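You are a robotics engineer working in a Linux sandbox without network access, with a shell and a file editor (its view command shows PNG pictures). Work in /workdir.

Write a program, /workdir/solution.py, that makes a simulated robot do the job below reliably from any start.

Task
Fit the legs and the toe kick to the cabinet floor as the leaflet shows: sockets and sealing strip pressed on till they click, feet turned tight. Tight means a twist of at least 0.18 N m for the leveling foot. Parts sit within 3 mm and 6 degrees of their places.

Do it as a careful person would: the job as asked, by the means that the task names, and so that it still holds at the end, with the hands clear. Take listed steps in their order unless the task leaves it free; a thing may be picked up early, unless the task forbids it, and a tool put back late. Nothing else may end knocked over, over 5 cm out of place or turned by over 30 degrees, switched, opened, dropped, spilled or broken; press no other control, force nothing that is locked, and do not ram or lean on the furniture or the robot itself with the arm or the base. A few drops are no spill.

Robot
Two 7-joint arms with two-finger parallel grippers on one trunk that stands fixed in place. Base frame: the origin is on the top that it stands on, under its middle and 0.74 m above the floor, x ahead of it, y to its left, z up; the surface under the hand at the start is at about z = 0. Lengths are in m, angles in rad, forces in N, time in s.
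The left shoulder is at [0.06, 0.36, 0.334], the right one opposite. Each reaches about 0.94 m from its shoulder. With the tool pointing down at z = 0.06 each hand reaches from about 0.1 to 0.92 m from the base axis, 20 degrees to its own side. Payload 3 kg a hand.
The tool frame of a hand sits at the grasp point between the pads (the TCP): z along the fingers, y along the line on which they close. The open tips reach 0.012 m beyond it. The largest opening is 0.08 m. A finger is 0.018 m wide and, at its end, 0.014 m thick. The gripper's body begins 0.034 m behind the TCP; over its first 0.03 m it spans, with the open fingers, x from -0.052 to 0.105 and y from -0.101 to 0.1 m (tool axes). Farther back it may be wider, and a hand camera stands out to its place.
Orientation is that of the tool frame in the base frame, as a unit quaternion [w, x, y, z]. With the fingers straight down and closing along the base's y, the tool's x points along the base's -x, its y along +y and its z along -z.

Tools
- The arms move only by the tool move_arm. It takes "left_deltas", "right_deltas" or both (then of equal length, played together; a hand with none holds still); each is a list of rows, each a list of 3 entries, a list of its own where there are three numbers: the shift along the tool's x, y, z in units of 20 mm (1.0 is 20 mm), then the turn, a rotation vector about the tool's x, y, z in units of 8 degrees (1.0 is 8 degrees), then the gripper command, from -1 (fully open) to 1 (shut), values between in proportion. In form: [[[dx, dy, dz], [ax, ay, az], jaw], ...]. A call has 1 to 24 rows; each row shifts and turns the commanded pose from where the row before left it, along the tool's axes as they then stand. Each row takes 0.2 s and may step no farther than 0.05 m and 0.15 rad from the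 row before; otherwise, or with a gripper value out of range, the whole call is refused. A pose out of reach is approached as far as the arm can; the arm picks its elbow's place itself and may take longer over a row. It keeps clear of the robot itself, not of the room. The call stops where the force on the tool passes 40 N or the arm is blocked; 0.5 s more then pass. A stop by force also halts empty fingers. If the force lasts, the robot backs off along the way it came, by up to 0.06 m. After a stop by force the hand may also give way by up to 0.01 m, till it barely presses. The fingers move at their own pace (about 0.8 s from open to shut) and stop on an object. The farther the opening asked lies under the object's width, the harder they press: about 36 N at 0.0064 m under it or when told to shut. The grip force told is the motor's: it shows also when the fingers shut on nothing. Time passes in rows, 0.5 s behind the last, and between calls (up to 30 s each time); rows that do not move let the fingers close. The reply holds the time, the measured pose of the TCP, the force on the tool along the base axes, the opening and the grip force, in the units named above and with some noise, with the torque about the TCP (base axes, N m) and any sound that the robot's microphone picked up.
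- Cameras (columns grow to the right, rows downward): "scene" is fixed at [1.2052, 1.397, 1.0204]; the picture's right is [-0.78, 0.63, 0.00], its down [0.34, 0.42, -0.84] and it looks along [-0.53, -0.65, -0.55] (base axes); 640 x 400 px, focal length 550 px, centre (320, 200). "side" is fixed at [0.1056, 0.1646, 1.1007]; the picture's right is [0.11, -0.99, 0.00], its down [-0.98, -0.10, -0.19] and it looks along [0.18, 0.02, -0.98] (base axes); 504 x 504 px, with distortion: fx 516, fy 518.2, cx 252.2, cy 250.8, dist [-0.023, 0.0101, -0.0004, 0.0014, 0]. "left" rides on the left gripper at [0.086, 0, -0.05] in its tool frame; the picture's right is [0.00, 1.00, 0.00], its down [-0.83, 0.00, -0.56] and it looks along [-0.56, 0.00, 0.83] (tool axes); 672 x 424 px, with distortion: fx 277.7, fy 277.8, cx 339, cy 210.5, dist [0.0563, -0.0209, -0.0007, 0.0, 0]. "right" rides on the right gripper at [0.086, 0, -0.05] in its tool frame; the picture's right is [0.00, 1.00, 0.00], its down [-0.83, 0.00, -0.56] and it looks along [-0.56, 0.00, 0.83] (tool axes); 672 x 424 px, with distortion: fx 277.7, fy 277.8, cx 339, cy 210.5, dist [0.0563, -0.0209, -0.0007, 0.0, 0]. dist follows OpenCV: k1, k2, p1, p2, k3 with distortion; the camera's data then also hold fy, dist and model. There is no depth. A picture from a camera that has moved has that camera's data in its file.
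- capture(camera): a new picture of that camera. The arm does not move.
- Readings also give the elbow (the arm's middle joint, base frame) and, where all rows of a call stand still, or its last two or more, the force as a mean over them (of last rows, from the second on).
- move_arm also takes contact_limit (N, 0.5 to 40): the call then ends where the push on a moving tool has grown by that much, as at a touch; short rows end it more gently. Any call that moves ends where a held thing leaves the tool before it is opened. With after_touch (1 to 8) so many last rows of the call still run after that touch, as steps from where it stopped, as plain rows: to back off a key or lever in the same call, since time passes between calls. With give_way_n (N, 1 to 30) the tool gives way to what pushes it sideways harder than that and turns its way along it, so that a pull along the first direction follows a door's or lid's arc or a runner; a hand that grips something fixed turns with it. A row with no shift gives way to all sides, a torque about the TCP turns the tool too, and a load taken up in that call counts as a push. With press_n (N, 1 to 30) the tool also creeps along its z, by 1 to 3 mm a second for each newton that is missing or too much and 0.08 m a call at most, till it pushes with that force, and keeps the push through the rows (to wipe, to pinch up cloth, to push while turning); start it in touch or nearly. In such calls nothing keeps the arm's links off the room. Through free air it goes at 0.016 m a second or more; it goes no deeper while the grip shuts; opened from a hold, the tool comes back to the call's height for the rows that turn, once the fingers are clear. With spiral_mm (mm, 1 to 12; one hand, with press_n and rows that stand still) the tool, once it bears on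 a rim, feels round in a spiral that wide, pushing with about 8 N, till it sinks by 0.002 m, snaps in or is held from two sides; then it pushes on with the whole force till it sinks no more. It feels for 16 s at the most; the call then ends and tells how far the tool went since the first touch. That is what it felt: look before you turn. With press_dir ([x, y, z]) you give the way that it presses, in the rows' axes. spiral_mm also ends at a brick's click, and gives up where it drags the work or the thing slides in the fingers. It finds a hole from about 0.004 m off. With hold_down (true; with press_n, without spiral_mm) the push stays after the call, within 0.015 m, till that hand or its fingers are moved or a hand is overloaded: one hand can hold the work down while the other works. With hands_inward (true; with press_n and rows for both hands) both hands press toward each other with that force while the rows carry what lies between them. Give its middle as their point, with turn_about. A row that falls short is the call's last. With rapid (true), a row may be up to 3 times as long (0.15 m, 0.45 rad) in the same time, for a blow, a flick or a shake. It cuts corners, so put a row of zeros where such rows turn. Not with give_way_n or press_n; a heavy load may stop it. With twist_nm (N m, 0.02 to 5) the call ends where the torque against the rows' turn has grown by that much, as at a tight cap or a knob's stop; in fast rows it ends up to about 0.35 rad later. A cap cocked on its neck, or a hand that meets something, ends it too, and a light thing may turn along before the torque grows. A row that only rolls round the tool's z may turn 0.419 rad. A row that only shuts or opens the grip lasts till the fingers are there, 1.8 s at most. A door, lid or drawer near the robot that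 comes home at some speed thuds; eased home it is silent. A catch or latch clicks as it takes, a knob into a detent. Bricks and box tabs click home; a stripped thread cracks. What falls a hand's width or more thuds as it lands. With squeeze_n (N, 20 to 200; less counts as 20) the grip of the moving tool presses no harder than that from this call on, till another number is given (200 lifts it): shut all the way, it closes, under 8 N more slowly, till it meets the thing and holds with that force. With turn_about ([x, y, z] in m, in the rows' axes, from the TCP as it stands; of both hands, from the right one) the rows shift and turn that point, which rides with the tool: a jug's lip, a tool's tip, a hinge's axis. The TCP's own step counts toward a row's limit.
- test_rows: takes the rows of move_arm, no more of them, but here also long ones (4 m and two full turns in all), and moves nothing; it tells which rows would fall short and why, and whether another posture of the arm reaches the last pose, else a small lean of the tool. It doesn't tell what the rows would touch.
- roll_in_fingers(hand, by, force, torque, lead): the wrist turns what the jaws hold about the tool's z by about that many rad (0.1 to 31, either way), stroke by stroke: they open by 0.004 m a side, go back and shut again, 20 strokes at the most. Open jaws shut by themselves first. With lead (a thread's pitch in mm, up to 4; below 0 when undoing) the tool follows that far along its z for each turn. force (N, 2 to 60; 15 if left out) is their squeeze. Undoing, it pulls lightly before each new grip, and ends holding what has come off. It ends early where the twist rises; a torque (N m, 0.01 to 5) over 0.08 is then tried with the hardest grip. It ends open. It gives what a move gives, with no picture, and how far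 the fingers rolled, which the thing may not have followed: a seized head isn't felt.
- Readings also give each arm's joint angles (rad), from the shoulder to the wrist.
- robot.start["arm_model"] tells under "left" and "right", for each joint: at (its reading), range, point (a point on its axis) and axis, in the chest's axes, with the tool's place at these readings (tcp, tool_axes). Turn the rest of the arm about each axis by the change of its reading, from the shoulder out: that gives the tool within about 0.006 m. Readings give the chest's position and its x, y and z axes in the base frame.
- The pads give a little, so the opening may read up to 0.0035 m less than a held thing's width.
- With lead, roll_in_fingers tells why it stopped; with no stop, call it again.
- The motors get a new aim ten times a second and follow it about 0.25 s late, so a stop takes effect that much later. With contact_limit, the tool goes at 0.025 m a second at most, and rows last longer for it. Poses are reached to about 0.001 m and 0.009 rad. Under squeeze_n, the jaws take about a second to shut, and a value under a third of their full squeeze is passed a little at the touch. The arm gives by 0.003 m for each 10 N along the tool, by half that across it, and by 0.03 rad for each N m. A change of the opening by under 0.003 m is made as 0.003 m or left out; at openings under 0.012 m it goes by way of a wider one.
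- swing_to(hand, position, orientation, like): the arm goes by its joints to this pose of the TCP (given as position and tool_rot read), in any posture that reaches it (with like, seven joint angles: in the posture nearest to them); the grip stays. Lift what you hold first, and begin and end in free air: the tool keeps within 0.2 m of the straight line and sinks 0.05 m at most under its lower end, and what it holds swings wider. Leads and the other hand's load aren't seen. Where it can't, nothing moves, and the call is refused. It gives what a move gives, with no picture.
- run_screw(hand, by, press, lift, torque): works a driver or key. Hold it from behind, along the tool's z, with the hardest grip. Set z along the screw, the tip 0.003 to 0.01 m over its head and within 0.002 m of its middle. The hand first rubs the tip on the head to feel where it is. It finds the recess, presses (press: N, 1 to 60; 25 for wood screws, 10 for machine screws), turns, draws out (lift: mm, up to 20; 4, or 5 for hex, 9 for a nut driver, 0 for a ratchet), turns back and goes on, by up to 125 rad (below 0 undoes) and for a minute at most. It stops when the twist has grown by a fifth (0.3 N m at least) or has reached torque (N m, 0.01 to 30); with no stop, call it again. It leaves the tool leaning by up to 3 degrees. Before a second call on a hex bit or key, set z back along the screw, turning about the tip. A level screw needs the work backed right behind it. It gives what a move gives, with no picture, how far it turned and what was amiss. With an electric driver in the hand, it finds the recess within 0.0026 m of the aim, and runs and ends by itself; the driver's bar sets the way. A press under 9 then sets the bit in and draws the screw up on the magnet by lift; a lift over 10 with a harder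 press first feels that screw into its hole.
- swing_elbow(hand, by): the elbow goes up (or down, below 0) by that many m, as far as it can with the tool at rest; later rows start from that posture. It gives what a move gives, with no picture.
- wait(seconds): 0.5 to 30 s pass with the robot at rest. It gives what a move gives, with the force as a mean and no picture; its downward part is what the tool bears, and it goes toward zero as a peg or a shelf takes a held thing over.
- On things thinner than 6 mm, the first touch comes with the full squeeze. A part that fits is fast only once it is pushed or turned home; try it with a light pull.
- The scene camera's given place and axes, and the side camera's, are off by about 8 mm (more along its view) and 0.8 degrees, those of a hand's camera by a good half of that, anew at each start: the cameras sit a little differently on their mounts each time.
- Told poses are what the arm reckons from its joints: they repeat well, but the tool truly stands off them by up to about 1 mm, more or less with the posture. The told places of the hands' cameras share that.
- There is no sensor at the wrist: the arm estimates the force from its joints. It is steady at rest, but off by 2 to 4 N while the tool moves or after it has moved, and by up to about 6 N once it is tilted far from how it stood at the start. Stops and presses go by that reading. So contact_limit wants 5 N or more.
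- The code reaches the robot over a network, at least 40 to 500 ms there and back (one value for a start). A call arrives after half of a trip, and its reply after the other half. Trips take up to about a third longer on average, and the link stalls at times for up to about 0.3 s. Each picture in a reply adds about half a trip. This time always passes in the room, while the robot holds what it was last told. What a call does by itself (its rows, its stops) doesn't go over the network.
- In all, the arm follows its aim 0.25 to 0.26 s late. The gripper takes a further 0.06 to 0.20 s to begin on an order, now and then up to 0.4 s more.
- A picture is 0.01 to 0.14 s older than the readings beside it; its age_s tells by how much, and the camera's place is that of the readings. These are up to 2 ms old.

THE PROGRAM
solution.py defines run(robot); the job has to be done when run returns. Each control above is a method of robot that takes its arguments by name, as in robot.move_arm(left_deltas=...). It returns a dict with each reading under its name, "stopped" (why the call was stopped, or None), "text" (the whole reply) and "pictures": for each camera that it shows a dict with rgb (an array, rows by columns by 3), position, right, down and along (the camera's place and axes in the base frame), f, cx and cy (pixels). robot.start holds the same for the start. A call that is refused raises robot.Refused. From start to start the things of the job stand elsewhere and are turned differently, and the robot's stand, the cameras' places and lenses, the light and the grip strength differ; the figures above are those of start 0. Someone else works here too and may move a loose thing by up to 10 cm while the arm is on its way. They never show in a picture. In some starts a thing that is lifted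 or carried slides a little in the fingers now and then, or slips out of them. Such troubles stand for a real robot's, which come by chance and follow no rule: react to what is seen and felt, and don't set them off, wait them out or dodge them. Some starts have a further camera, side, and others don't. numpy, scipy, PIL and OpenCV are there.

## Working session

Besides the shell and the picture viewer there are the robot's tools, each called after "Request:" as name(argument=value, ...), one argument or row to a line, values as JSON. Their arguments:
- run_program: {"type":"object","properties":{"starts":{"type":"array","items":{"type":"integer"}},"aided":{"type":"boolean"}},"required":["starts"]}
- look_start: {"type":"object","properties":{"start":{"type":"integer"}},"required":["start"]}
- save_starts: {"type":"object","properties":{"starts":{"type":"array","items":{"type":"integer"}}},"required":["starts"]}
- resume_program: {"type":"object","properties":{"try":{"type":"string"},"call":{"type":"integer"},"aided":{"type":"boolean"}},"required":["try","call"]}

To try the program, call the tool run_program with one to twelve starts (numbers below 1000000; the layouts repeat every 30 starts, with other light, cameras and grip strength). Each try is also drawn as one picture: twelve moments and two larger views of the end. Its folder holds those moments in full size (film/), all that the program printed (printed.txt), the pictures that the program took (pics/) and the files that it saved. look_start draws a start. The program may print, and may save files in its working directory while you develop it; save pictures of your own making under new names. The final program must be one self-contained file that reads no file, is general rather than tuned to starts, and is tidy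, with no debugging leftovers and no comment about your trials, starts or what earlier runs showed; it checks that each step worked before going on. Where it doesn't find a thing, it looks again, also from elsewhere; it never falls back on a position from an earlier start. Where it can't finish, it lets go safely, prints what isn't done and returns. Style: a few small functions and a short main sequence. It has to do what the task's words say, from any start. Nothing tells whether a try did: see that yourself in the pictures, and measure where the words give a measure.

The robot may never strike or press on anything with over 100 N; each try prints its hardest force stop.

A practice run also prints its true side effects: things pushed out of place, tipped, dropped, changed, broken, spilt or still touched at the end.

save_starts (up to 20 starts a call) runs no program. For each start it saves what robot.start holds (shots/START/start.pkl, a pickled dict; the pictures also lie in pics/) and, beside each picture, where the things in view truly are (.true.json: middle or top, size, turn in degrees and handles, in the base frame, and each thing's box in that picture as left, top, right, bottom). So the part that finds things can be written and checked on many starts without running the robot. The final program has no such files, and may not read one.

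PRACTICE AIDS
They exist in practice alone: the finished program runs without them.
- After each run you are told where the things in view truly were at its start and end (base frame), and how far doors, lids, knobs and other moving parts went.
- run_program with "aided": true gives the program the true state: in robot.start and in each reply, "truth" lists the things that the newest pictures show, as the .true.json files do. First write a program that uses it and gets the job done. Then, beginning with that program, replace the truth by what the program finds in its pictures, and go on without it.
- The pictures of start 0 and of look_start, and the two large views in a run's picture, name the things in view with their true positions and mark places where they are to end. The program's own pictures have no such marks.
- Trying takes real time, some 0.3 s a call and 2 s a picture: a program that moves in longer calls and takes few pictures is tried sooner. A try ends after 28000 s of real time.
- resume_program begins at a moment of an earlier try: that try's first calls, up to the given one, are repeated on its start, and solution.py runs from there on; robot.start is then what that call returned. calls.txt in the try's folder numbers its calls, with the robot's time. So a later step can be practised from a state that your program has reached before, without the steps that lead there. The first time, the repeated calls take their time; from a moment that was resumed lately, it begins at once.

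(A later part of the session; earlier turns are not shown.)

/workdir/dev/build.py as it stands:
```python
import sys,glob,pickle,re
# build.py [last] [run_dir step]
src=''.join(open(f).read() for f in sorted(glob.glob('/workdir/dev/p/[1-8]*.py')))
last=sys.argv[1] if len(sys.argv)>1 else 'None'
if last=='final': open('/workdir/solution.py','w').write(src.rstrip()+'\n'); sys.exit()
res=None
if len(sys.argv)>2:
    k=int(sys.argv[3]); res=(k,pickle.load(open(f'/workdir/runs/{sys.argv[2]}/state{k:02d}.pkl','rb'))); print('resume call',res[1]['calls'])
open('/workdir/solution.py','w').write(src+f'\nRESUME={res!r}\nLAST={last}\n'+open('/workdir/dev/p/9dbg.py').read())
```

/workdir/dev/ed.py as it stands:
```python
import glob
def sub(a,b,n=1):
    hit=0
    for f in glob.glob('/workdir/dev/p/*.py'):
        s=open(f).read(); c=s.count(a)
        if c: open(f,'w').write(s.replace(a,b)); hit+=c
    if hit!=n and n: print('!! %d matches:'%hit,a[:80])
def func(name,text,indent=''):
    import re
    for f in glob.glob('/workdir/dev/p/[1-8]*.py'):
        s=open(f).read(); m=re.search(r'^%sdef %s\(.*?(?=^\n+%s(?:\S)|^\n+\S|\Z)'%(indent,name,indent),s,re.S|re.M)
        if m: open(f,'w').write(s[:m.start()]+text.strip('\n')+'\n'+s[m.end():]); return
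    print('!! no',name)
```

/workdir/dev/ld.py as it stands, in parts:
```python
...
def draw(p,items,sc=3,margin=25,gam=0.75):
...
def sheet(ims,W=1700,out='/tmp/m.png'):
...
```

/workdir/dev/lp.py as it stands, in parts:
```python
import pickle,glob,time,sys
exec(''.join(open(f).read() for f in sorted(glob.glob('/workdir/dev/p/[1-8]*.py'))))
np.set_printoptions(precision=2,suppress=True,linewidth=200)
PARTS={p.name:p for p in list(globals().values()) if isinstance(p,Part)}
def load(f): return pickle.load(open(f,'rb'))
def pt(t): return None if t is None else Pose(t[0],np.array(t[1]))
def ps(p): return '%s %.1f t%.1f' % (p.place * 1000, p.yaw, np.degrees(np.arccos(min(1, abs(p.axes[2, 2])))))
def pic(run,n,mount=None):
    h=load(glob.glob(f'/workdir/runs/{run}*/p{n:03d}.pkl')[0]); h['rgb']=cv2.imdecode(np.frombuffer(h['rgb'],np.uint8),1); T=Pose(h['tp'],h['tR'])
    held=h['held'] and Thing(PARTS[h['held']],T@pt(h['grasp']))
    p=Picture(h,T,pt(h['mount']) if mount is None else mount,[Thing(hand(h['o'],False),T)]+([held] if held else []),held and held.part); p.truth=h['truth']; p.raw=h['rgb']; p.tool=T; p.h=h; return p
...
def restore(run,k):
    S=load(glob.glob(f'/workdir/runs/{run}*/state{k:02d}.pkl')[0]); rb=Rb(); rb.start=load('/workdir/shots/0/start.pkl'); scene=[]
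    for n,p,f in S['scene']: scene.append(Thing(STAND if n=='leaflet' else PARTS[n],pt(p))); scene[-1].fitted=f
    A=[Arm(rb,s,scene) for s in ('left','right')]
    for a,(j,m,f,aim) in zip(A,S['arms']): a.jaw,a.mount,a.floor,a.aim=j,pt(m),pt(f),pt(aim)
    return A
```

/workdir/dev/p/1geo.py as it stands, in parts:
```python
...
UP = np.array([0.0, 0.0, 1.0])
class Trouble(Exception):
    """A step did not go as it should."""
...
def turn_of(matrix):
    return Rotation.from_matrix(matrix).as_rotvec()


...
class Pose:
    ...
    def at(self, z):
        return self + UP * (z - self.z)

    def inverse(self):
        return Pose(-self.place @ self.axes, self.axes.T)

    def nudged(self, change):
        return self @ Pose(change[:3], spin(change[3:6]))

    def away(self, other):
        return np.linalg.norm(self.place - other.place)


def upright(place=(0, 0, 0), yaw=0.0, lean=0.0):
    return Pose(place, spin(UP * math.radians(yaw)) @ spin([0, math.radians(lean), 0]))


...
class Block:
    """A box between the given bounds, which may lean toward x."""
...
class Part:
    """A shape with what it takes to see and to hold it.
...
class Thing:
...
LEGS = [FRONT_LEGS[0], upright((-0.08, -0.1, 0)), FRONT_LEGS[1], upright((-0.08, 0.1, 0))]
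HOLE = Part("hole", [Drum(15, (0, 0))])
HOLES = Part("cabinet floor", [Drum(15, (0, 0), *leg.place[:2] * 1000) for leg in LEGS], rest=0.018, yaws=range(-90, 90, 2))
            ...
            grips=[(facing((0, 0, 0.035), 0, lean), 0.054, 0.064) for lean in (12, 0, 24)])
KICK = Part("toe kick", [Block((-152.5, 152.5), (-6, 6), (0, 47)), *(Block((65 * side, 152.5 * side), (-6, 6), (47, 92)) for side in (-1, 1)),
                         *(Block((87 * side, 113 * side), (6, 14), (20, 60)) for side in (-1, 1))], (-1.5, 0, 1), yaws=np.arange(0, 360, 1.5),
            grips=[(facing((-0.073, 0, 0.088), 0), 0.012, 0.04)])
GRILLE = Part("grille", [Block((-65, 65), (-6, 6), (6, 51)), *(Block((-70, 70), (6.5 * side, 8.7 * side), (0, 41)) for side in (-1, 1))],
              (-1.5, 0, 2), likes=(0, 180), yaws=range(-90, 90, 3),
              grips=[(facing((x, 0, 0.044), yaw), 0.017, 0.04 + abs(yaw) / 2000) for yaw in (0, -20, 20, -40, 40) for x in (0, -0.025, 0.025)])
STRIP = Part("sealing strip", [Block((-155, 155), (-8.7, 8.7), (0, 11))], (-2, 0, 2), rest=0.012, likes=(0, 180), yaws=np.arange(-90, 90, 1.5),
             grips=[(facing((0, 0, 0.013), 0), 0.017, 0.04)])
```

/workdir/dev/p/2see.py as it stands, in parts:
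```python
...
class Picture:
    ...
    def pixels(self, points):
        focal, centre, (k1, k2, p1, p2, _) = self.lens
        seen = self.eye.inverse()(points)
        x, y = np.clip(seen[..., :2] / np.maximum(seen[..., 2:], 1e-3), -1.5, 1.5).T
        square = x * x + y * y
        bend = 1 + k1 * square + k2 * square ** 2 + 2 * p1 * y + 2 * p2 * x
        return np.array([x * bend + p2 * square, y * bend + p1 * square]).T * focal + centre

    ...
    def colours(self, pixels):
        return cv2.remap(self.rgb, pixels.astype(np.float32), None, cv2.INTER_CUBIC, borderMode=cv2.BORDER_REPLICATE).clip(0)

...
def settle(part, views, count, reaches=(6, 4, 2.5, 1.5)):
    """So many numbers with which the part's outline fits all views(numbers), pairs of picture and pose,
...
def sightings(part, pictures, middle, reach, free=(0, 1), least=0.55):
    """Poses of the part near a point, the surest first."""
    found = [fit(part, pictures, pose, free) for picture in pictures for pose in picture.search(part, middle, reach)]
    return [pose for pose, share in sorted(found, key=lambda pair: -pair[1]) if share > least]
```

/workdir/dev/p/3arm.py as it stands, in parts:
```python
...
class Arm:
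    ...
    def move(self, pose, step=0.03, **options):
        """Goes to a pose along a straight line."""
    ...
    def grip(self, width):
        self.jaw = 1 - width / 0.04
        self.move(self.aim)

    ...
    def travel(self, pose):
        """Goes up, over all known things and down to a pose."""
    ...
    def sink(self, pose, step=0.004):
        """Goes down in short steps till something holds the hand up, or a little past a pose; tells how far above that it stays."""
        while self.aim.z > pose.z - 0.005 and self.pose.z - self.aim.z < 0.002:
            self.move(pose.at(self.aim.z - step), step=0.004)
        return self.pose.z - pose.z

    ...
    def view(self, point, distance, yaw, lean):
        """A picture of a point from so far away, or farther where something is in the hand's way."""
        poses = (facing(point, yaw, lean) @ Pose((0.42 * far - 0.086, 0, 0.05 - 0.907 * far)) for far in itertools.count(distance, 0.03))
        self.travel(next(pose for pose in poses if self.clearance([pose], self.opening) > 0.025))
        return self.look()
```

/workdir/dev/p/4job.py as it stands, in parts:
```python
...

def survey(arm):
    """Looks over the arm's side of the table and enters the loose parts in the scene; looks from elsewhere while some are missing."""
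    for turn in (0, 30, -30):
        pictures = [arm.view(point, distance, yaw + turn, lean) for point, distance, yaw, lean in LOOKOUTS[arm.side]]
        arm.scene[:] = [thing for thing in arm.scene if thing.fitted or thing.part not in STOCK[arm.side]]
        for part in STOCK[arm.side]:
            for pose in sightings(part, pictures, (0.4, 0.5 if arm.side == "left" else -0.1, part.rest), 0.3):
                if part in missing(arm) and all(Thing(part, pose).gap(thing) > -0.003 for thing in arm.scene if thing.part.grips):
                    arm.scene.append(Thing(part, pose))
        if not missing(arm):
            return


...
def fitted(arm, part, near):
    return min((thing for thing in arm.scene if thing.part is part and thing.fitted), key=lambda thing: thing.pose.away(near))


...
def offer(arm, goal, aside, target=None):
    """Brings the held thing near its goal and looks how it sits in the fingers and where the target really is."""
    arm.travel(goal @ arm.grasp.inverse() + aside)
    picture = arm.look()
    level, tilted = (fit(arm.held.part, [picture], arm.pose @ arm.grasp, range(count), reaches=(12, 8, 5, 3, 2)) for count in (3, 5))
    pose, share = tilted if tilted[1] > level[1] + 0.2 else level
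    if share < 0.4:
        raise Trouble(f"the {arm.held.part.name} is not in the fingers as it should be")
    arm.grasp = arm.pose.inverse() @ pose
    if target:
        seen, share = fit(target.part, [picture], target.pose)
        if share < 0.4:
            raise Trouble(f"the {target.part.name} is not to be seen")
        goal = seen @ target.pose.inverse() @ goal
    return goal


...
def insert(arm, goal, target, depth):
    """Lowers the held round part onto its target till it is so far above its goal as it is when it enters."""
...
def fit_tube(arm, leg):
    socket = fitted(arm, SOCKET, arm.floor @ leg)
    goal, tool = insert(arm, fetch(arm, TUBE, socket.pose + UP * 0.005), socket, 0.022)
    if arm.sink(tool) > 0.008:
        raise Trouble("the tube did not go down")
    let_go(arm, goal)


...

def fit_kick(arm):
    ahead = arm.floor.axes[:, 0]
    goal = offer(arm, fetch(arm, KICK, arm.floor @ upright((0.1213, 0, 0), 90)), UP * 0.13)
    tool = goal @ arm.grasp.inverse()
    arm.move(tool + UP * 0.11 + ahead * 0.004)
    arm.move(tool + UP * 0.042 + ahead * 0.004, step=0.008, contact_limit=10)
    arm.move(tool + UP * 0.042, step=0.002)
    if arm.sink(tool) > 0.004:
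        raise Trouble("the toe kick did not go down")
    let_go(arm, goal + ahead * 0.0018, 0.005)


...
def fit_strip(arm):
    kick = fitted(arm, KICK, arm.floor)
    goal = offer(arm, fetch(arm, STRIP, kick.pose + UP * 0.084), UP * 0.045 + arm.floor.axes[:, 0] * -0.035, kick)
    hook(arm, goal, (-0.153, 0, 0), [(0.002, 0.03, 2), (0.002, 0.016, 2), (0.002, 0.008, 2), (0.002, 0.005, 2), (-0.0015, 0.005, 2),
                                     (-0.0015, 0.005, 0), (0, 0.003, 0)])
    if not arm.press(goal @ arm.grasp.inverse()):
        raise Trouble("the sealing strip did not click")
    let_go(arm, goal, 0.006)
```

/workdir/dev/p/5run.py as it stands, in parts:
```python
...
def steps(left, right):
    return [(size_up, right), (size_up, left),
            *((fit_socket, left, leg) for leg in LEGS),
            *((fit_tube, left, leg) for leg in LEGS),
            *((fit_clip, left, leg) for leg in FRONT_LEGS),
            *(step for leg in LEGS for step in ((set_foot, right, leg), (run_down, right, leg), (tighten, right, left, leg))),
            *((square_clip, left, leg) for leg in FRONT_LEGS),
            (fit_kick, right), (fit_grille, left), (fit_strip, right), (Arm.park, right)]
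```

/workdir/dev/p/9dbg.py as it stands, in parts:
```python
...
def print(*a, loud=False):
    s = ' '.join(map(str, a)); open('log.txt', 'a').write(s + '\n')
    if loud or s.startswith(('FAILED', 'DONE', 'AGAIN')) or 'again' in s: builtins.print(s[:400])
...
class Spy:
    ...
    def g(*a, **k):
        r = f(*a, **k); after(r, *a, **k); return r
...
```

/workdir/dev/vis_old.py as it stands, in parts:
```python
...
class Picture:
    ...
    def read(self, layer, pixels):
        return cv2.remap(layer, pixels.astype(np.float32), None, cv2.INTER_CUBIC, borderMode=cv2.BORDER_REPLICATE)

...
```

View /tmp/m.png

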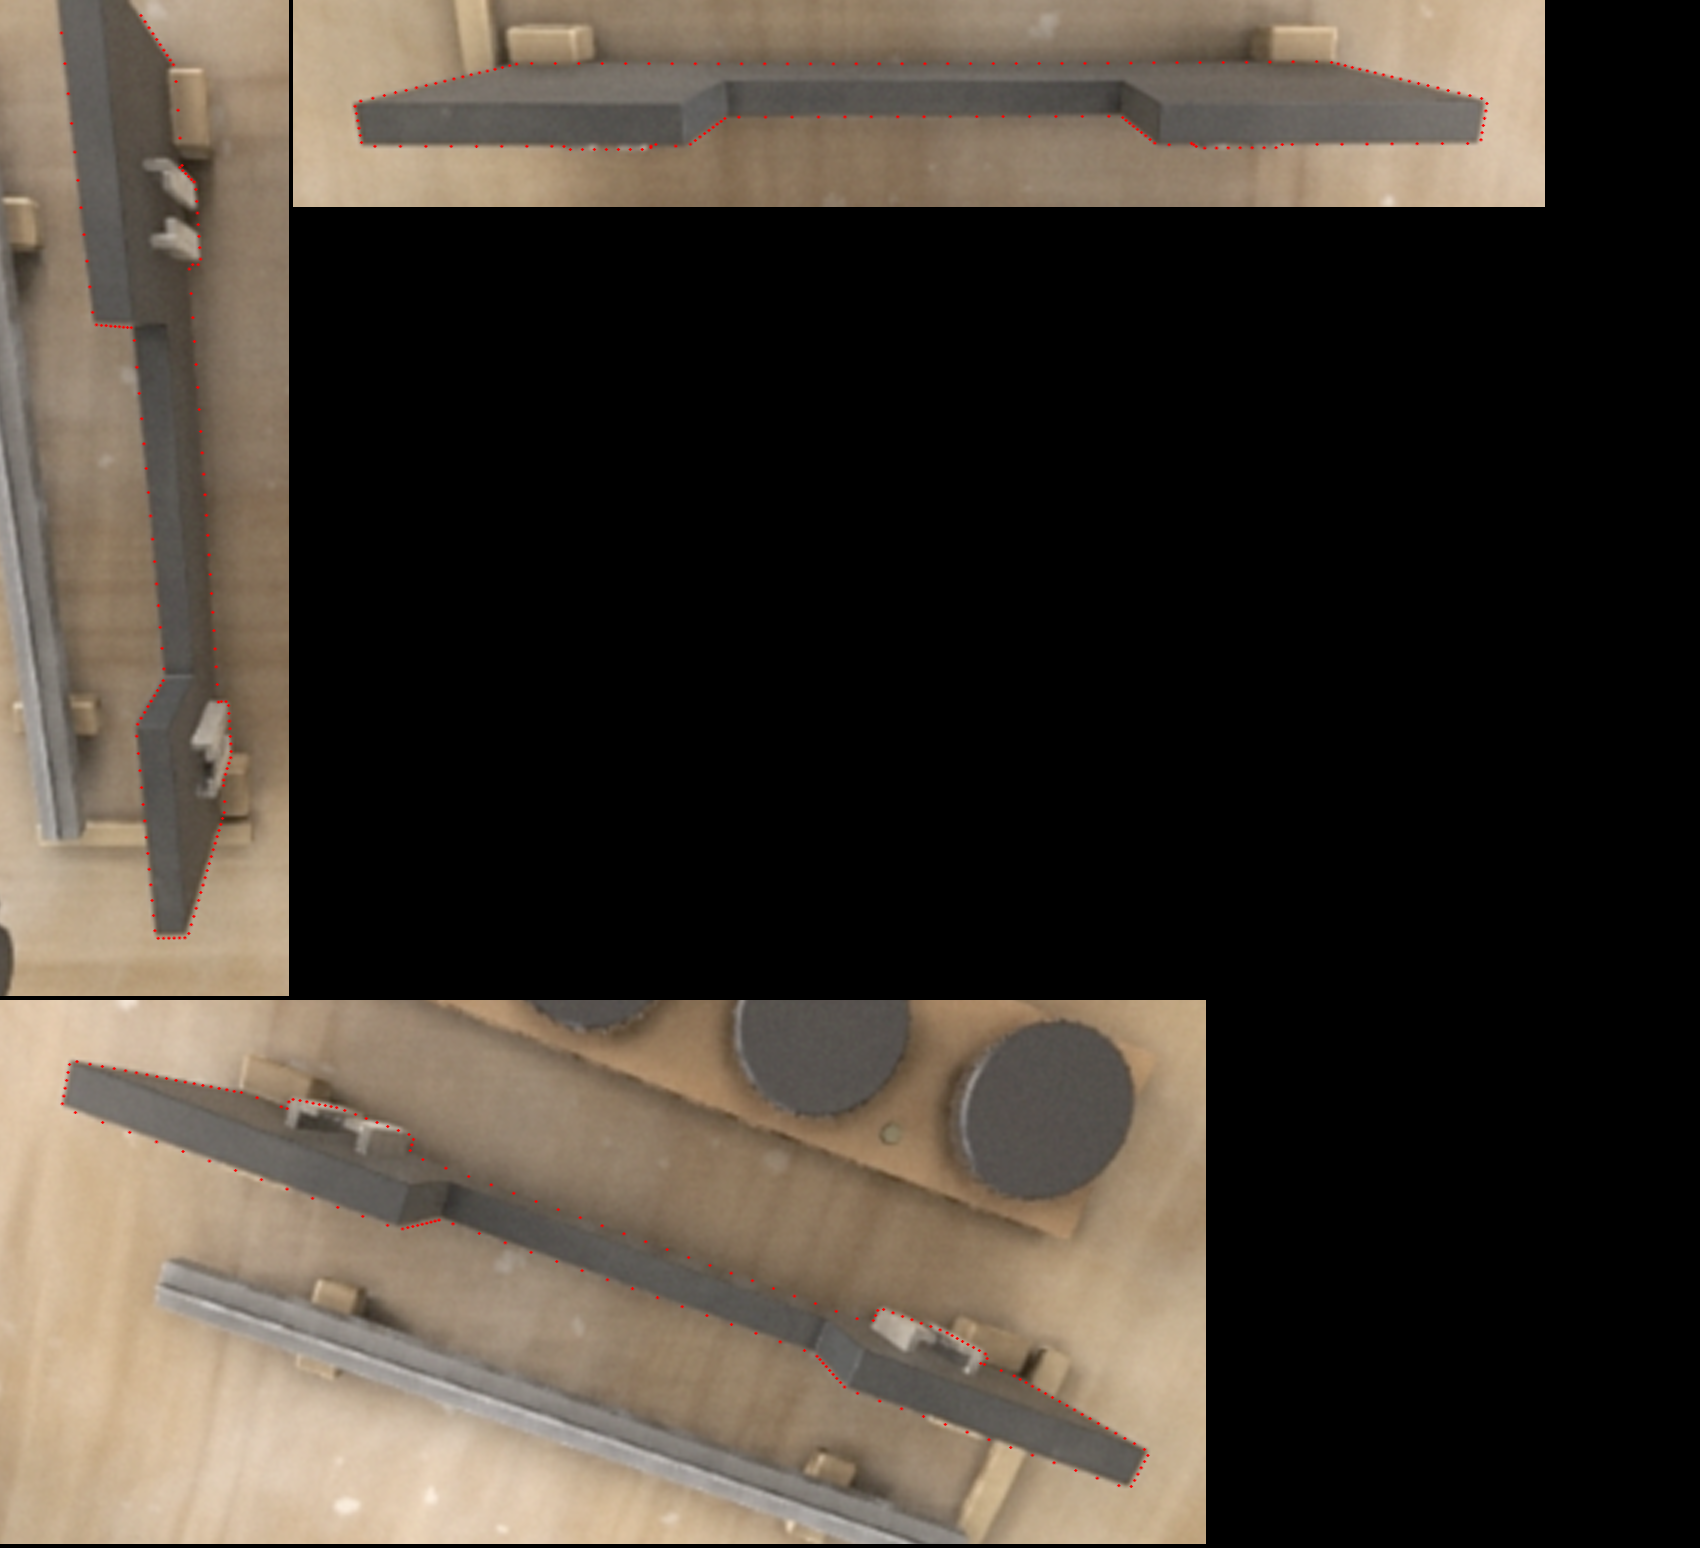

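```bash
cd /workdir/dev; cat > /tmp/e.py <<'EOF'
import sys; sys.path.insert(0,'/workdir/dev')
from ed import *
sub(""" for side in (-1, 1)),
                         *(Block((87 * side, 113 * side), (6, 14), (20, 60)) for side in (-1, 1))], (-1.5, 0, 1), yaws=np.arange(0, 360, 1.5),
            grips=""",""" for side in (-1, 1))],
            (-1.5, 0, 1), yaws=np.arange(-90, 90, 1.5), grips=""")
func("fit",'''
def fit(part, pictures, pose, free=(0, 1), frame=None, **options):
    """The pose that fits the pictures best, changed along and about the free axes of its own or another frame, and how well (0 to 1)."""
    ways, frame = np.eye(6)[[*free, *[5] * (len(part.yaws) > 1)]], frame or pose
    inner = frame.inverse() @ pose
    change, share = settle(part, lambda change: [(picture, frame.nudged(change @ ways) @ inner) for picture in pictures], len(ways), **options)
    return frame.nudged(change @ ways) @ inner, share
''')
sub("""    level, tilted = (fit(arm.held.part, [picture], arm.pose @ arm.grasp, range(count), reaches=(12, 8, 5, 3, 2)) for count in (3, 5))
    pose, share = tilted if tilted[1] > level[1] + 0.2 else level
""","""    shifts, pads = (1, 2) if arm.held.part is STRIP else (0, 1, 2), upright(arm.pose.place, arm.pose.yaw)
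    level, tilted = (fit(arm.held.part, [picture], arm.pose @ arm.grasp, free, pads, reaches=(12, 8, 5, 3, 2, 2)) for free in (shifts, (*shifts, 4)))
    pose, share = tilted if tilted[1] > level[1] + 0.1 else level
""")
sub("def survey(arm):",'''def channels_first(kick, pictures):
    """The toe kick's pose with its y on the side of the channels, which show as light marks on the dark face."""
    face = np.array([(x * side, 6, z) for x in range(80, 120, 2) for side in (-1, 1) for z in range(30, 65, 5)]) / 1000

    def marked(pose):
        shades = [picture.colours(picture.pixels(pose(face))[None]).mean(2) for picture in pictures if pose.inverse()(picture.eye.place)[1] > 0.025]
        return max((shade.std() / shade.mean() for shade in shades), default=0.15)
    return max((kick, kick @ upright(yaw=180)), key=marked)


def survey(arm):''')
sub("arm.scene.append(Thing(part, pose))","arm.scene.append(Thing(part, channels_first(pose, pictures) if part is KICK else pose))")
EOF
python3 /tmp/e.py; cat > /tmp/v.py <<'EOF'
exec(open('/workdir/dev/lp.py').read())
P=[pic('054',n) for n in (8,9,10)]
for K in sightings(KICK,P,(0.4,-0.1,0),0.3)[:1]: print(ps(K),fit(KICK,P,K)[1],ps(channels_first(K,P)))
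face = np.array([(x * side, 6, z) for x in range(80, 120, 2) for side in (-1, 1) for z in range(30, 65, 5)]) / 1000
for pose in (K,K@upright(yaw=180)):
    print([(round(pose.inverse()(p.eye.place)[1],3),(lambda s:round(float(s.std()/s.mean()),2))(p.colours(p.pixels(pose(face))[None]).mean(2))) for p in P])
for run,n in [('054',n) for n in (23,25,27,29,31,33,35,37)]+[('055',n) for n in (44,45,47,49,51,53,55,57,58,60,62)]:
    p=pic(run,n); g=p.tool@pt(p.h['grasp']); part=PARTS[p.h['held']]; sh=(1,2) if part is STRIP else (0,1,2); o=[]
    for F in (sh,(*sh,4)):
        pose,share=fit(part,[p],g,F,upright(p.tool.place,p.tool.yaw),reaches=(12,8,5,3,2,2)); o+=['%.2f'%share,(pose.place-g.place)*1000,np.degrees(turn_of(g.axes.T@pose.axes)).round(1)]
    print(n,part.name,*o)
EOF
python3 /tmp/v.py
```

```text
[ 381.02 -150.      0.  ] -0.4 t0.0 0.8211592882317035 [ 381.02 -150.      0.  ] -0.4 t0.0
[(np.float64(0.072), 0.46), (np.float64(-0.043), 0.09), (np.float64(0.032), 0.28)]
[(np.float64(-0.072), 0.09), (np.float64(0.043), 0.07), (np.float64(-0.032), 0.1)]
23 socket 0.73 [ 0.52 -0.78  0.48] [0. 0. 0.] 0.83 [ 0.86 -0.8   0.6 ] [0.  0.9 0. ]
25 socket 0.86 [-0.78 -0.41  0.89] [ 0.  0. -0.] 0.94 [-0.83 -0.86  1.12] [0.  0.9 0. ]
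27 socket 0.97 [ 0.29  0.54 -0.13] [0. 0. 0.] 0.95 [ 0.21  0.54 -0.07] [ 0.   0.1 -0. ]
29 socket 0.94 [-0.38  0.76 -0.02] [ 0. -0. -0.] 0.94 [-0.49  0.79  0.02] [ 0.   0.3 -0. ]
31 tube 0.90 [-1.35  0.36 -0.55] [-0. -0.  0.] 0.88 [-1.42  0.4  -0.43] [-0.  -0.3  0. ]
33 tube 0.85 [-2.46  0.75 -1.22] [0. 0. 0.] 0.85 [-2.4   0.77 -1.4 ] [-0.   0.5 -0. ]
35 tube 0.71 [ 0.37  0.61 -0.27] [ 0.  0. -0.] 0.77 [ 1.06  0.51 -0.19] [-0.  -0.7 -0. ]
37 tube 0.90 [ 0.07  0.58 -0.22] [ 0. -0.  0.] 0.87 [0.2  0.48 0.68] [-0.  -0.8 -0. ]
44 clip 0.65 [-1.36  1.02 -1.24] [-0.  0. -1.] 0.67 [-1.29  0.47 -0.95] [-0.6  0.  -0.8]
45 clip 0.75 [ 0.06 -0.13  0.24] [-0.  -0.   0.2] 0.76 [ 0.15 -0.8   0.61] [-0.7 -0.   0.5]
47 clip 0.54 [ 0.01  0.87 -0.4 ] [ 0.  -0.  -0.3] 0.53 [-0.13  0.77 -0.39] [-0.6  0.5 -0.2]
49 foot 0.67 [-1.17 -0.08 -0.14] [ 0. -0.  0.] 0.65 [-2.57 -0.19  0.79] [ 0.   1.4 -0. ]
51 foot 0.64 [-0.05 -0.9  -0.29] [-0.  0. -0.] 0.56 [-1.25 -3.44  1.6 ] [0.  2.6 0. ]
53 foot 0.70 [ 0.45 -0.11 -0.09] [-0.  0.  0.] 0.70 [ 0.23  0.14 -0.29] [ 0.  -0.4  0. ]
55 foot 0.63 [ 0.11 -0.24 -0.21] [0. 0. 0.] 0.56 [-2.33 -0.09  1.33] [ 0.   2.3 -0. ]
57 toe kick 0.65 [ 0.83  2.28 -0.99] [ 0.   0.  -0.5] 0.90 [ 0.82  1.39 -2.8 ] [ 0.   1.  -0.5]
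58 toe kick 0.77 [ 0.18 -0.18 -0.52] [ 0.  -0.  -0.1] 0.88 [ 0.17 -0.55 -1.08] [-0.   0.4 -0.1]
60 grille 0.78 [ 0.67  0.6  -1.2 ] [-0.   0.  -0.1] 0.77 [ 0.67  0.66 -1.2 ] [-0.  -0.  -0.1]
62 sealing strip 0.81 [ 0.04 -0.   -1.32] [ 0.   0.  -0.2] 0.80 [ 0.05 -0.09 -1.54] [ 0.   0.4 -0.2]
```

```bash
cd /workdir/dev; cat > /tmp/e.py <<'EOF'
import sys; sys.path.insert(0,'/workdir/dev')
from ed import *
sub("def fit_kick(arm):",'''def check_kick(arm):
    """Looks from above where exactly the toe kick stands."""
    kick, goal = fitted(arm, KICK, arm.floor), arm.floor @ KICK_PLACE
    arm.grip(0.08)
    pictures = [arm.view(goal(UP * 0.09), 0.22, 180 + turn, 25) for turn in (0, -25)]
    kick.pose, share = fit(KICK, pictures, goal)
    if share < 0.4 or kick.pose.away(goal) > 0.003:
        raise Trouble("the toe kick is not in its place")


def fit_kick(arm):''')
sub("arm.floor @ upright((0.1213, 0, 0), 90)), UP * 0.13)","arm.floor @ KICK_PLACE + ahead * -0.0017), UP * 0.13)")
sub("HOLE = Part(","KICK_PLACE = upright((0.123, 0, 0), 90)\nHOLE = Part(")
sub("if arm.sink(tool) > 0.004:\n        raise Trouble(\"the toe kick","if arm.sink(tool) > 0.008:\n        raise Trouble(\"the toe kick")
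sub("goal + ahead * 0.0018","goal + ahead * 0.0017")
sub("UP * 0.045 + arm.floor.axes[:, 0] * -0.035, kick)","UP * 0.045)")
sub("(fit_kick, right), (fit_grille, left), (fit_strip, right),","(fit_kick, right), (check_kick, right), (fit_grille, left), (check_kick, right), (fit_strip, right), (check_kick, right),")
EOF
python3 /tmp/e.py; python3 - <<'EOF'
import pickle,numpy as np
f='/workdir/runs/055_start3/state26.pkl'; S=pickle.load(open(f,'rb'))
for i,(n,p,fi) in enumerate(S['scene']):
    if n=='toe kick' and p[1][0][0]<0: S['scene'][i]=(n,(p[0],(np.array(p[1])@np.diag([-1,-1,1])).tolist()),fi)
pickle.dump(S,open(f,'wb'))
EOF
python3 build.py None 055_start3 26
```

```text
resume call 704
```

Request:
resume_program(
  try="055_start3",
  call=704,
  aided=true,
)

```text
start 3: the program ran to its end; ended at 1371 s after 108 calls; force stops 0; side effects: none; picture: runs/056_start3/film.png
truly, at the start (base frame, m): leg tube middle [0.26, 0.54, 0.038], turned 0.0 degrees; leg tube middle [0.325, 0.54, 0.038], turned 0.0 degrees; leg tube middle [0.39, 0.54, 0.038], turned 0.0 degrees; leg tube middle [0.455, 0.54, 0.038], turned 0.0 degrees; toe kick clip middle [0.169, 0.543, 0.012], turned -76.0 degrees; toe kick clip middle [0.361, 0.602, 0.012], turned -90.0 degrees; toe kick middle [0.38, -0.146, 0.046], turned -180.0 degrees; vent grille middle [0.564, 0.597, 0.025], turned 6.0 degrees; leg socket middle [0.26, 0.46, 0.023], turned 0.0 degrees; leveling foot middle [0.255, -0.06, 0.022], turned 0.0 degrees; leg socket middle [0.325, 0.46, 0.023], turned 0.0 degrees; leveling foot middle [0.332, -0.06, 0.022], turned 0.0 degrees; leg socket middle [0.39, 0.46, 0.023], turned 0.0 degrees; leveling foot middle [0.409, -0.06, 0.022], turned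 0.0 degrees; leg socket middle [0.455, 0.46, 0.023], turned 0.0 degrees; leveling foot middle [0.486, -0.06, 0.022], turned 0.0 degrees
truly, at the end (base frame, m): leg tube middle [0.263, 0.295, 0.061], turned 55.0 degrees; leg tube middle [0.423, 0.295, 0.061], turned 63.0 degrees; leg tube middle [0.263, 0.095, 0.061], turned 53.0 degrees; leg tube middle [0.423, 0.095, 0.061], turned 3.0 degrees; toe kick clip middle [0.432, 0.295, 0.057], turned -88.0 degrees; toe kick clip middle [0.432, 0.095, 0.057], turned -89.0 degrees; toe kick middle [0.462, 0.197, 0.064], turned -90.0 degrees; vent grille middle [0.465, 0.196, 0.084], turned -90.0 degrees; leg socket middle [0.263, 0.295, 0.026], turned -72.0 degrees; leveling foot middle [0.263, 0.295, 0.1], turned 26.0 degrees; leg socket middle [0.423, 0.295, 0.026], turned 43.0 degrees; leveling foot middle [0.423, 0.295, 0.1], turned -161.0 degrees; leg socket middle [0.263, 0.095, 0.026], turned -39.0 degrees; leveling foot middle [0.263, 0.095, 0.1], turned 76.0 degrees; leg socket middle [0.423, 0.095, 0.026], turned 36.0 degrees; leveling foot middle [0.422, 0.095, 0.1], turned 25.0 degrees
DONE real 158
```

```bash
cd /workdir; cut -c1-200 runs/056_start3/log.txt | sed 's/<genexpr>/hand/'
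```

```text
STEP 26 fit_kick call 705 real 0 cpu 0
   pick [ 308.  -149.4   88. ] -0.4 t0.0 w 0.012 ease 0.88 to 90 ease -0.00
   p56 pick_up toe kick 0.98 d [-0.6 -0.   0. ] [0.  0.  0.1] -> [ 380.4 -150.     0. ] -0.4 t0.0 TRUE [0.38, -0.146, 0.046] y-180.0 t0 z[0.0, 0.092]
    grip 11.8 32.7
   p57 hand toe kick 0.77 d [ 1.   0.3 -1.9] [ 0.   0.  -0.6] -> [466.8 195.  145.4] 88.9 t0.5 TRUE [0.461, 0.194, 0.193] y-91.0 t0 z[0.146, 0.24]
   p57 hand toe kick 0.87 d [ 1.  -0.  -2.2] [ 0.   0.4 -0.6] -> [466.8 194.6 145.1] 88.9 t0.8 TRUE [0.461, 0.194, 0.193] y-91.0 t0 z[0.146, 0.24]
    sink 0.8 off [0.7 0.6 0.8] f [1.4 3.9 4.2]
STEP 27 check_kick call 734 real 55 cpu 1
   p59 check_kick toe kick 0.87 d [0.1 0.4 0. ] [ 0.   0.  -0.1] -> [467.  195.1  18. ] 89.6 t0.0 TRUE [0.462, 0.194, 0.064] y-90.0 t0 z[0.018, 0.11]
STEP 28 fit_grille call 740 real 62 cpu 2
   pick [563.2 595.8  44. ] 5.9 t0.0 w 0.017 ease 1.03 to -90 ease 1.02
   p60 pick_up grille 0.71 d [0.8 0.4 0. ] [ 0.  0. -0.] -> [564.  596.2   0. ] 5.9 t0.0 TRUE [0.564, 0.597, 0.025] y6.0 t0 z[0.0, 0.051]
    grip 16.3 33.4
   p61 hand grille 0.78 d [ 0.7  0.5 -0.7] [-0.  -0.  -0.1] -> [432.6 195.3 143.4] -90.5 t0.3 TRUE [0.433, 0.196, 0.169] y-90.0 t0 z[0.144, 0.195]
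   p61 hand grille 0.78 d [ 0.7  0.5 -0.6] [-0.   0.1 -0.1] -> [432.6 195.3 143.5] -90.5 t0.2 TRUE [0.433, 0.196, 0.169] y-90.0 t0 z[0.144, 0.195]
   p61 offer toe kick 0.94 d [-2.1 -0.6  0. ] [0.  0.  0.1] -> [464.9 194.5  18. ] 89.7 t0.0 TRUE [0.462, 0.194, 0.064] y-90.0 t0 z[0.018, 0.11]
    sink -0.6 off [ 0.6 -0.2 -0.6] f [0.5 0.4 6. ]
STEP 29 check_kick call 771 real 110 cpu 4
   p63 check_kick toe kick 0.53 d [0.3 1.5 0. ] [0.  0.  0.1] -> [467.2 196.2  18. ] 89.8 t0.0 TRUE [0.462, 0.195, 0.064] y-90.0 t0 z[0.018, 0.11]
STEP 30 fit_strip call 778 real 118 cpu 4
   pick [ 380.1 -215.3   25. ] -0.4 t0.0 w 0.017 ease 1.02 to 90 ease 1.02
   p64 pick_up sealing strip 1.00 d [-0.3  0.4  0. ] [0.  0.  0.2] -> [ 379.8 -214.9   12. ] -0.2 t0.0 TRUE [0.38, -0.215, 0.02] y0.0 t0 z[0.012, 0.028]
    grip 16.6 33.0
   p65 hand sealing strip 0.84 d [ 0.1 -0.  -1.1] [-0.   0.  -0.2] -> [467.2 196.7 146. ] 89.7 t0.1 
   p65 hand sealing strip 0.86 d [ 0.1 -0.1 -1.4] [-0.   0.5 -0.3] -> [467.3 196.6 145.7] 89.6 t0.4 
    #803 move_arm ['heard: snap']
    press True off [0. 0. 0.] f [-1.   1.1 -1.9]
STEP 31 check_kick call 806 real 152 cpu 5
   p67 check_kick toe kick 0.51 d [-2.  -1.9  0. ] [ 0.   0.  -0.1] -> [464.9 192.7  18. ] 89.6 t0.0 TRUE [0.462, 0.197, 0.064] y-90.0 t0 z[0.018, 0.11]
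STEP 32 park call 811 real 156 cpu 6
DONE real 158
```

View /workdir/runs/056_start3/film.png

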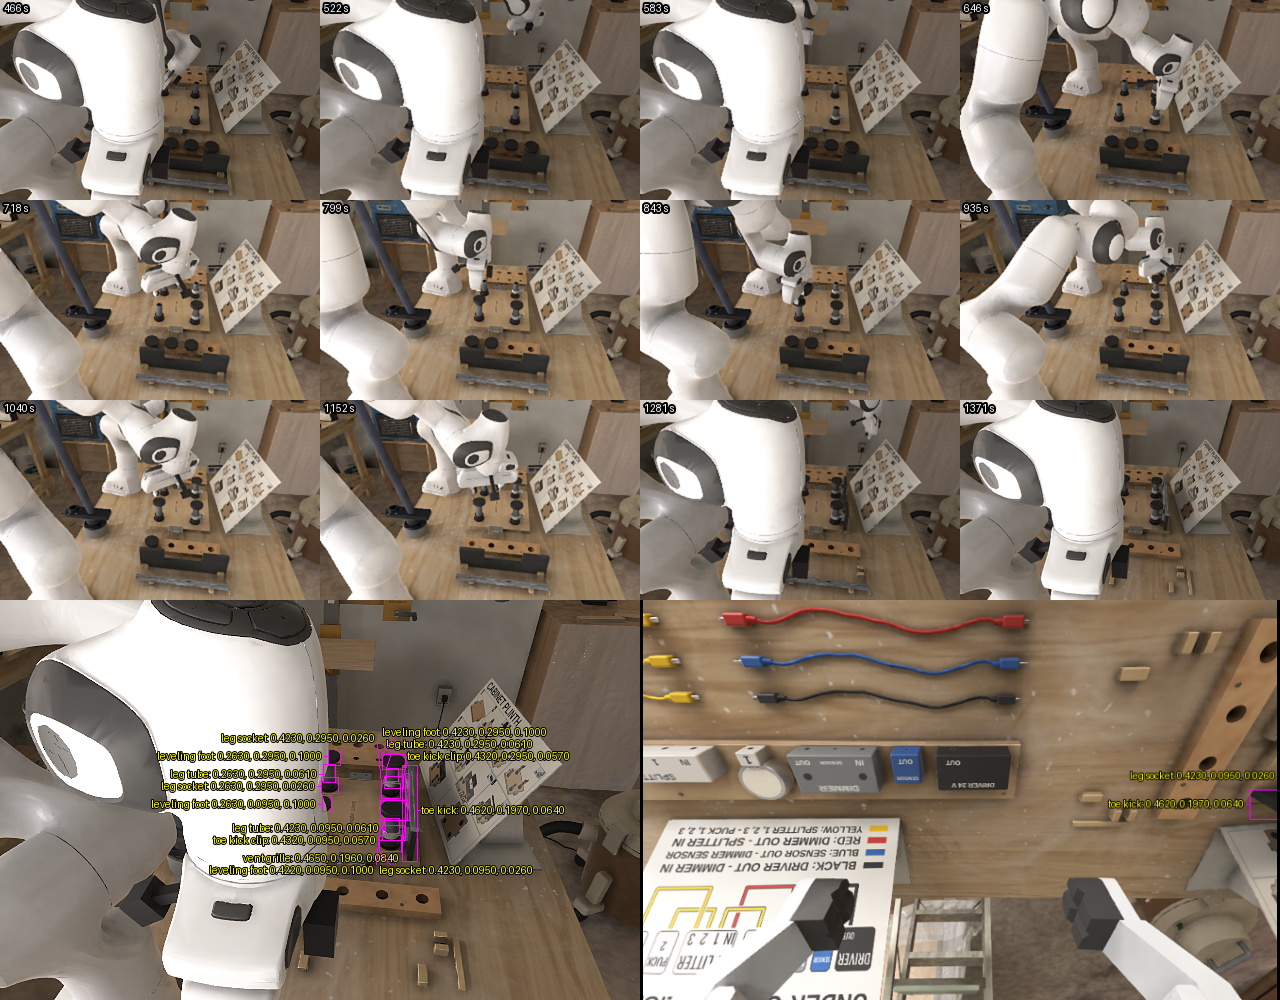

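```bash
cd /workdir; cat > /tmp/v.py <<'EOF'
exec(open('/workdir/dev/lp.py').read())
L,R=restore('056',27); K=R.floor@KICK_PLACE
S=[]
for ns,parts in (((58,59),[(KICK,0)]),((62,63),[(KICK,0),(GRILLE,0.041)]),((66,67),[(STRIP,0.084),(GRILLE,0.041)])):
    P=[pic('056',n) for n in ns]; it=[]
    for part,z in parts:
        for F in ((0,1),(0,1,2)):
            pose,s=fit(part,P,K+UP*z,F); print(ns,part.name,F,'%.2f'%s,(pose.place-K.place-UP*z)*1000,[(fit(part,[p],K+UP*z,F)[0].place-K.place-UP*z).round(4)*1000 for p in P])
        it.append((part,fit(part,P,K+UP*z)[0]))
    S+=[draw(P[0],it,2.4,30)]
sheet(S)
EOF
python3 /tmp/v.py
```

```text
(58, 59) toe kick (0, 1) 0.87 [0.06 0.42 0.  ] [array([-0.3,  0.6,  0. ]), array([ 0.3, -0.1,  0. ])]
(58, 59) toe kick (0, 1, 2) 0.88 [0.06 0.38 0.52] [array([-0.3,  0.6,  0.3]), array([0.3, 0.2, 0.6])]
(62, 63) toe kick (0, 1) 0.53 [0.28 1.52 0.  ] [array([-0.3,  1.8,  0. ]), array([0.4, 1.1, 0. ])]
(62, 63) toe kick (0, 1, 2) 0.51 [0.28 1.42 0.22] [array([-0.3,  1.8, -0.1]), array([0.4, 1.1, 0.2])]
(62, 63) grille (0, 1) 0.63 [-0.67  0.34 -0.  ] [array([-1. ,  1.1, -0. ]), array([-0.5,  0.1, -0. ])]
(62, 63) grille (0, 1, 2) 0.62 [-0.69  0.44 -1.15] [array([-1. ,  0.8, -1.7]), array([-0.5,  0.1, -1. ])]
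(66, 67) sealing strip (0, 1) 0.86 [-0.27  2.12  0.  ] [array([-0.4,  2.6,  0. ]), array([-0.1,  2. ,  0. ])]
(66, 67) sealing strip (0, 1, 2) 0.90 [-0.25  2.29  0.7 ] [array([-0.4,  2.5,  0.6]), array([-0.1,  2.1,  0.7])]
(66, 67) grille (0, 1) 0.28 [-0.72  1.87 -0.  ] [array([-0.8,  1.9, -0. ]), array([-0.6,  0.2, -0. ])]
(66, 67) grille (0, 1, 2) 0.40 [-0.4  -0.29 15.34] [array([-0.5,  1.8, 16. ]), array([-0.3,  0.5, 16.3])]
```

View /tmp/m.png

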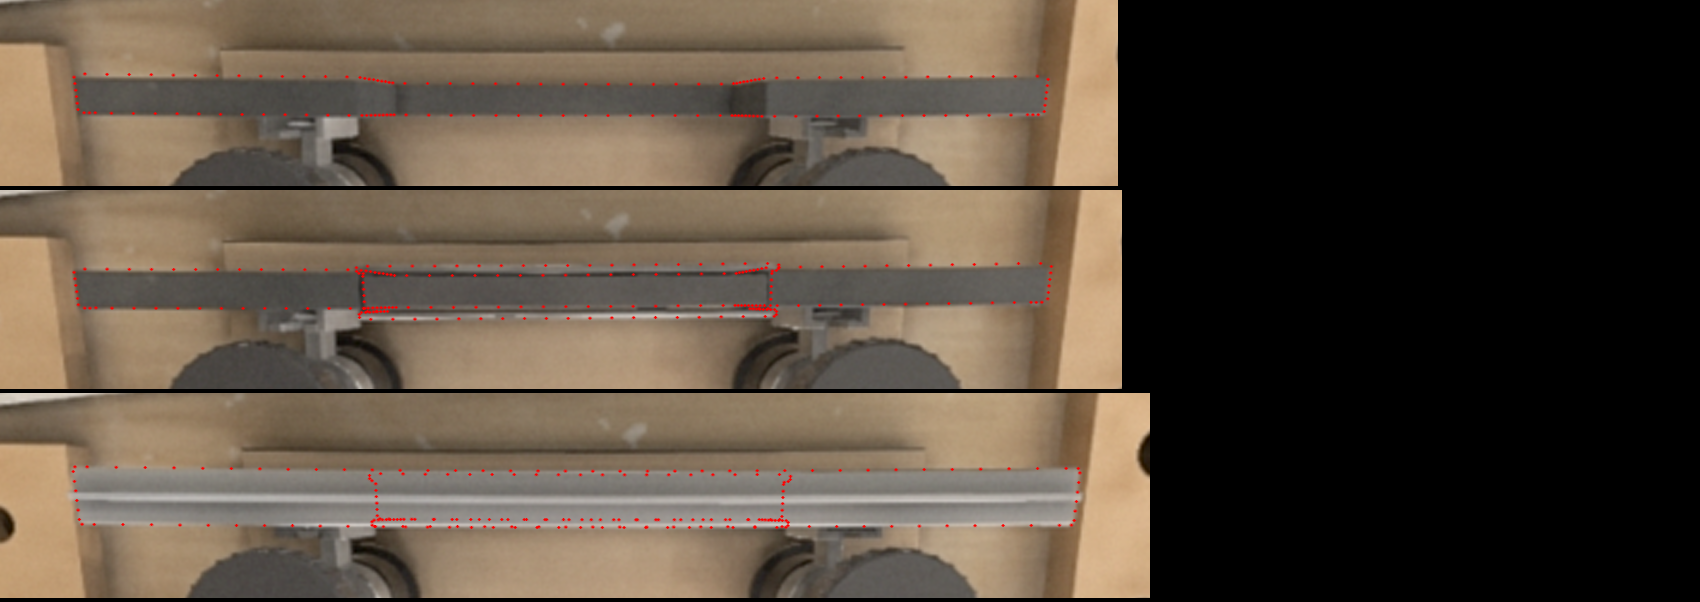

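```bash
cd /workdir/dev; cat > /tmp/e.py <<'EOF'
import sys; sys.path.insert(0,'/workdir/dev')
from ed import *
func("check_kick",'''
def locate(arm, part, goal):
    """Looks from above where exactly a part of the front stands."""
    arm.grip(0.08)
    pose, share = fit(part, [arm.view(goal.at(0.11).place, 0.22, yaw, 25) for yaw in (180, 155)], goal)
    if share < 0.35 or pose.away(goal) > 0.007:
        raise Trouble(f"the {part.name} is not in its place")
    return pose


def check_kick(arm):
    fitted(arm, KICK, arm.floor).pose = locate(arm, KICK, arm.floor @ KICK_PLACE)
''')
s=open('/workdir/dev/p/4job.py').read()
s+='''

def centre_kick(arm):
    """Slides the toe kick by its strip till it stands in the middle."""
    goal = arm.floor @ KICK_PLACE + UP * 0.084
    grip, width, opening = STRIP.grips[0]
    for margin in (0.001, 0.0015, 0.002, 0.0025):
        pose = locate(arm, STRIP, goal)
        off = goal.inverse()(pose.place)[0]
        if abs(off) < margin:
            return
        arm.grip(width + 0.008)
        arm.travel(pose @ grip + UP * 0.03)
        arm.move(pose @ grip, step=0.008, contact_limit=10)
        arm.grip(0)
        arm.move(pose @ Pose((-off, 0, 0)) @ grip, step=0.002)
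        arm.grip(width + 0.008)
        arm.move(arm.aim + UP * 0.03)
    raise Trouble("the toe kick does not stay in the middle")
'''
open('/workdir/dev/p/4job.py','w').write(s)
sub("grip, width, opening = STRIP.grips[0]","grip, width, _ = STRIP.grips[0]")
sub("(fit_strip, right), (check_kick, right),","(fit_strip, right), (centre_kick, right),")
EOF
python3 /tmp/e.py; python3 build.py None
```

```text
(no output)
```

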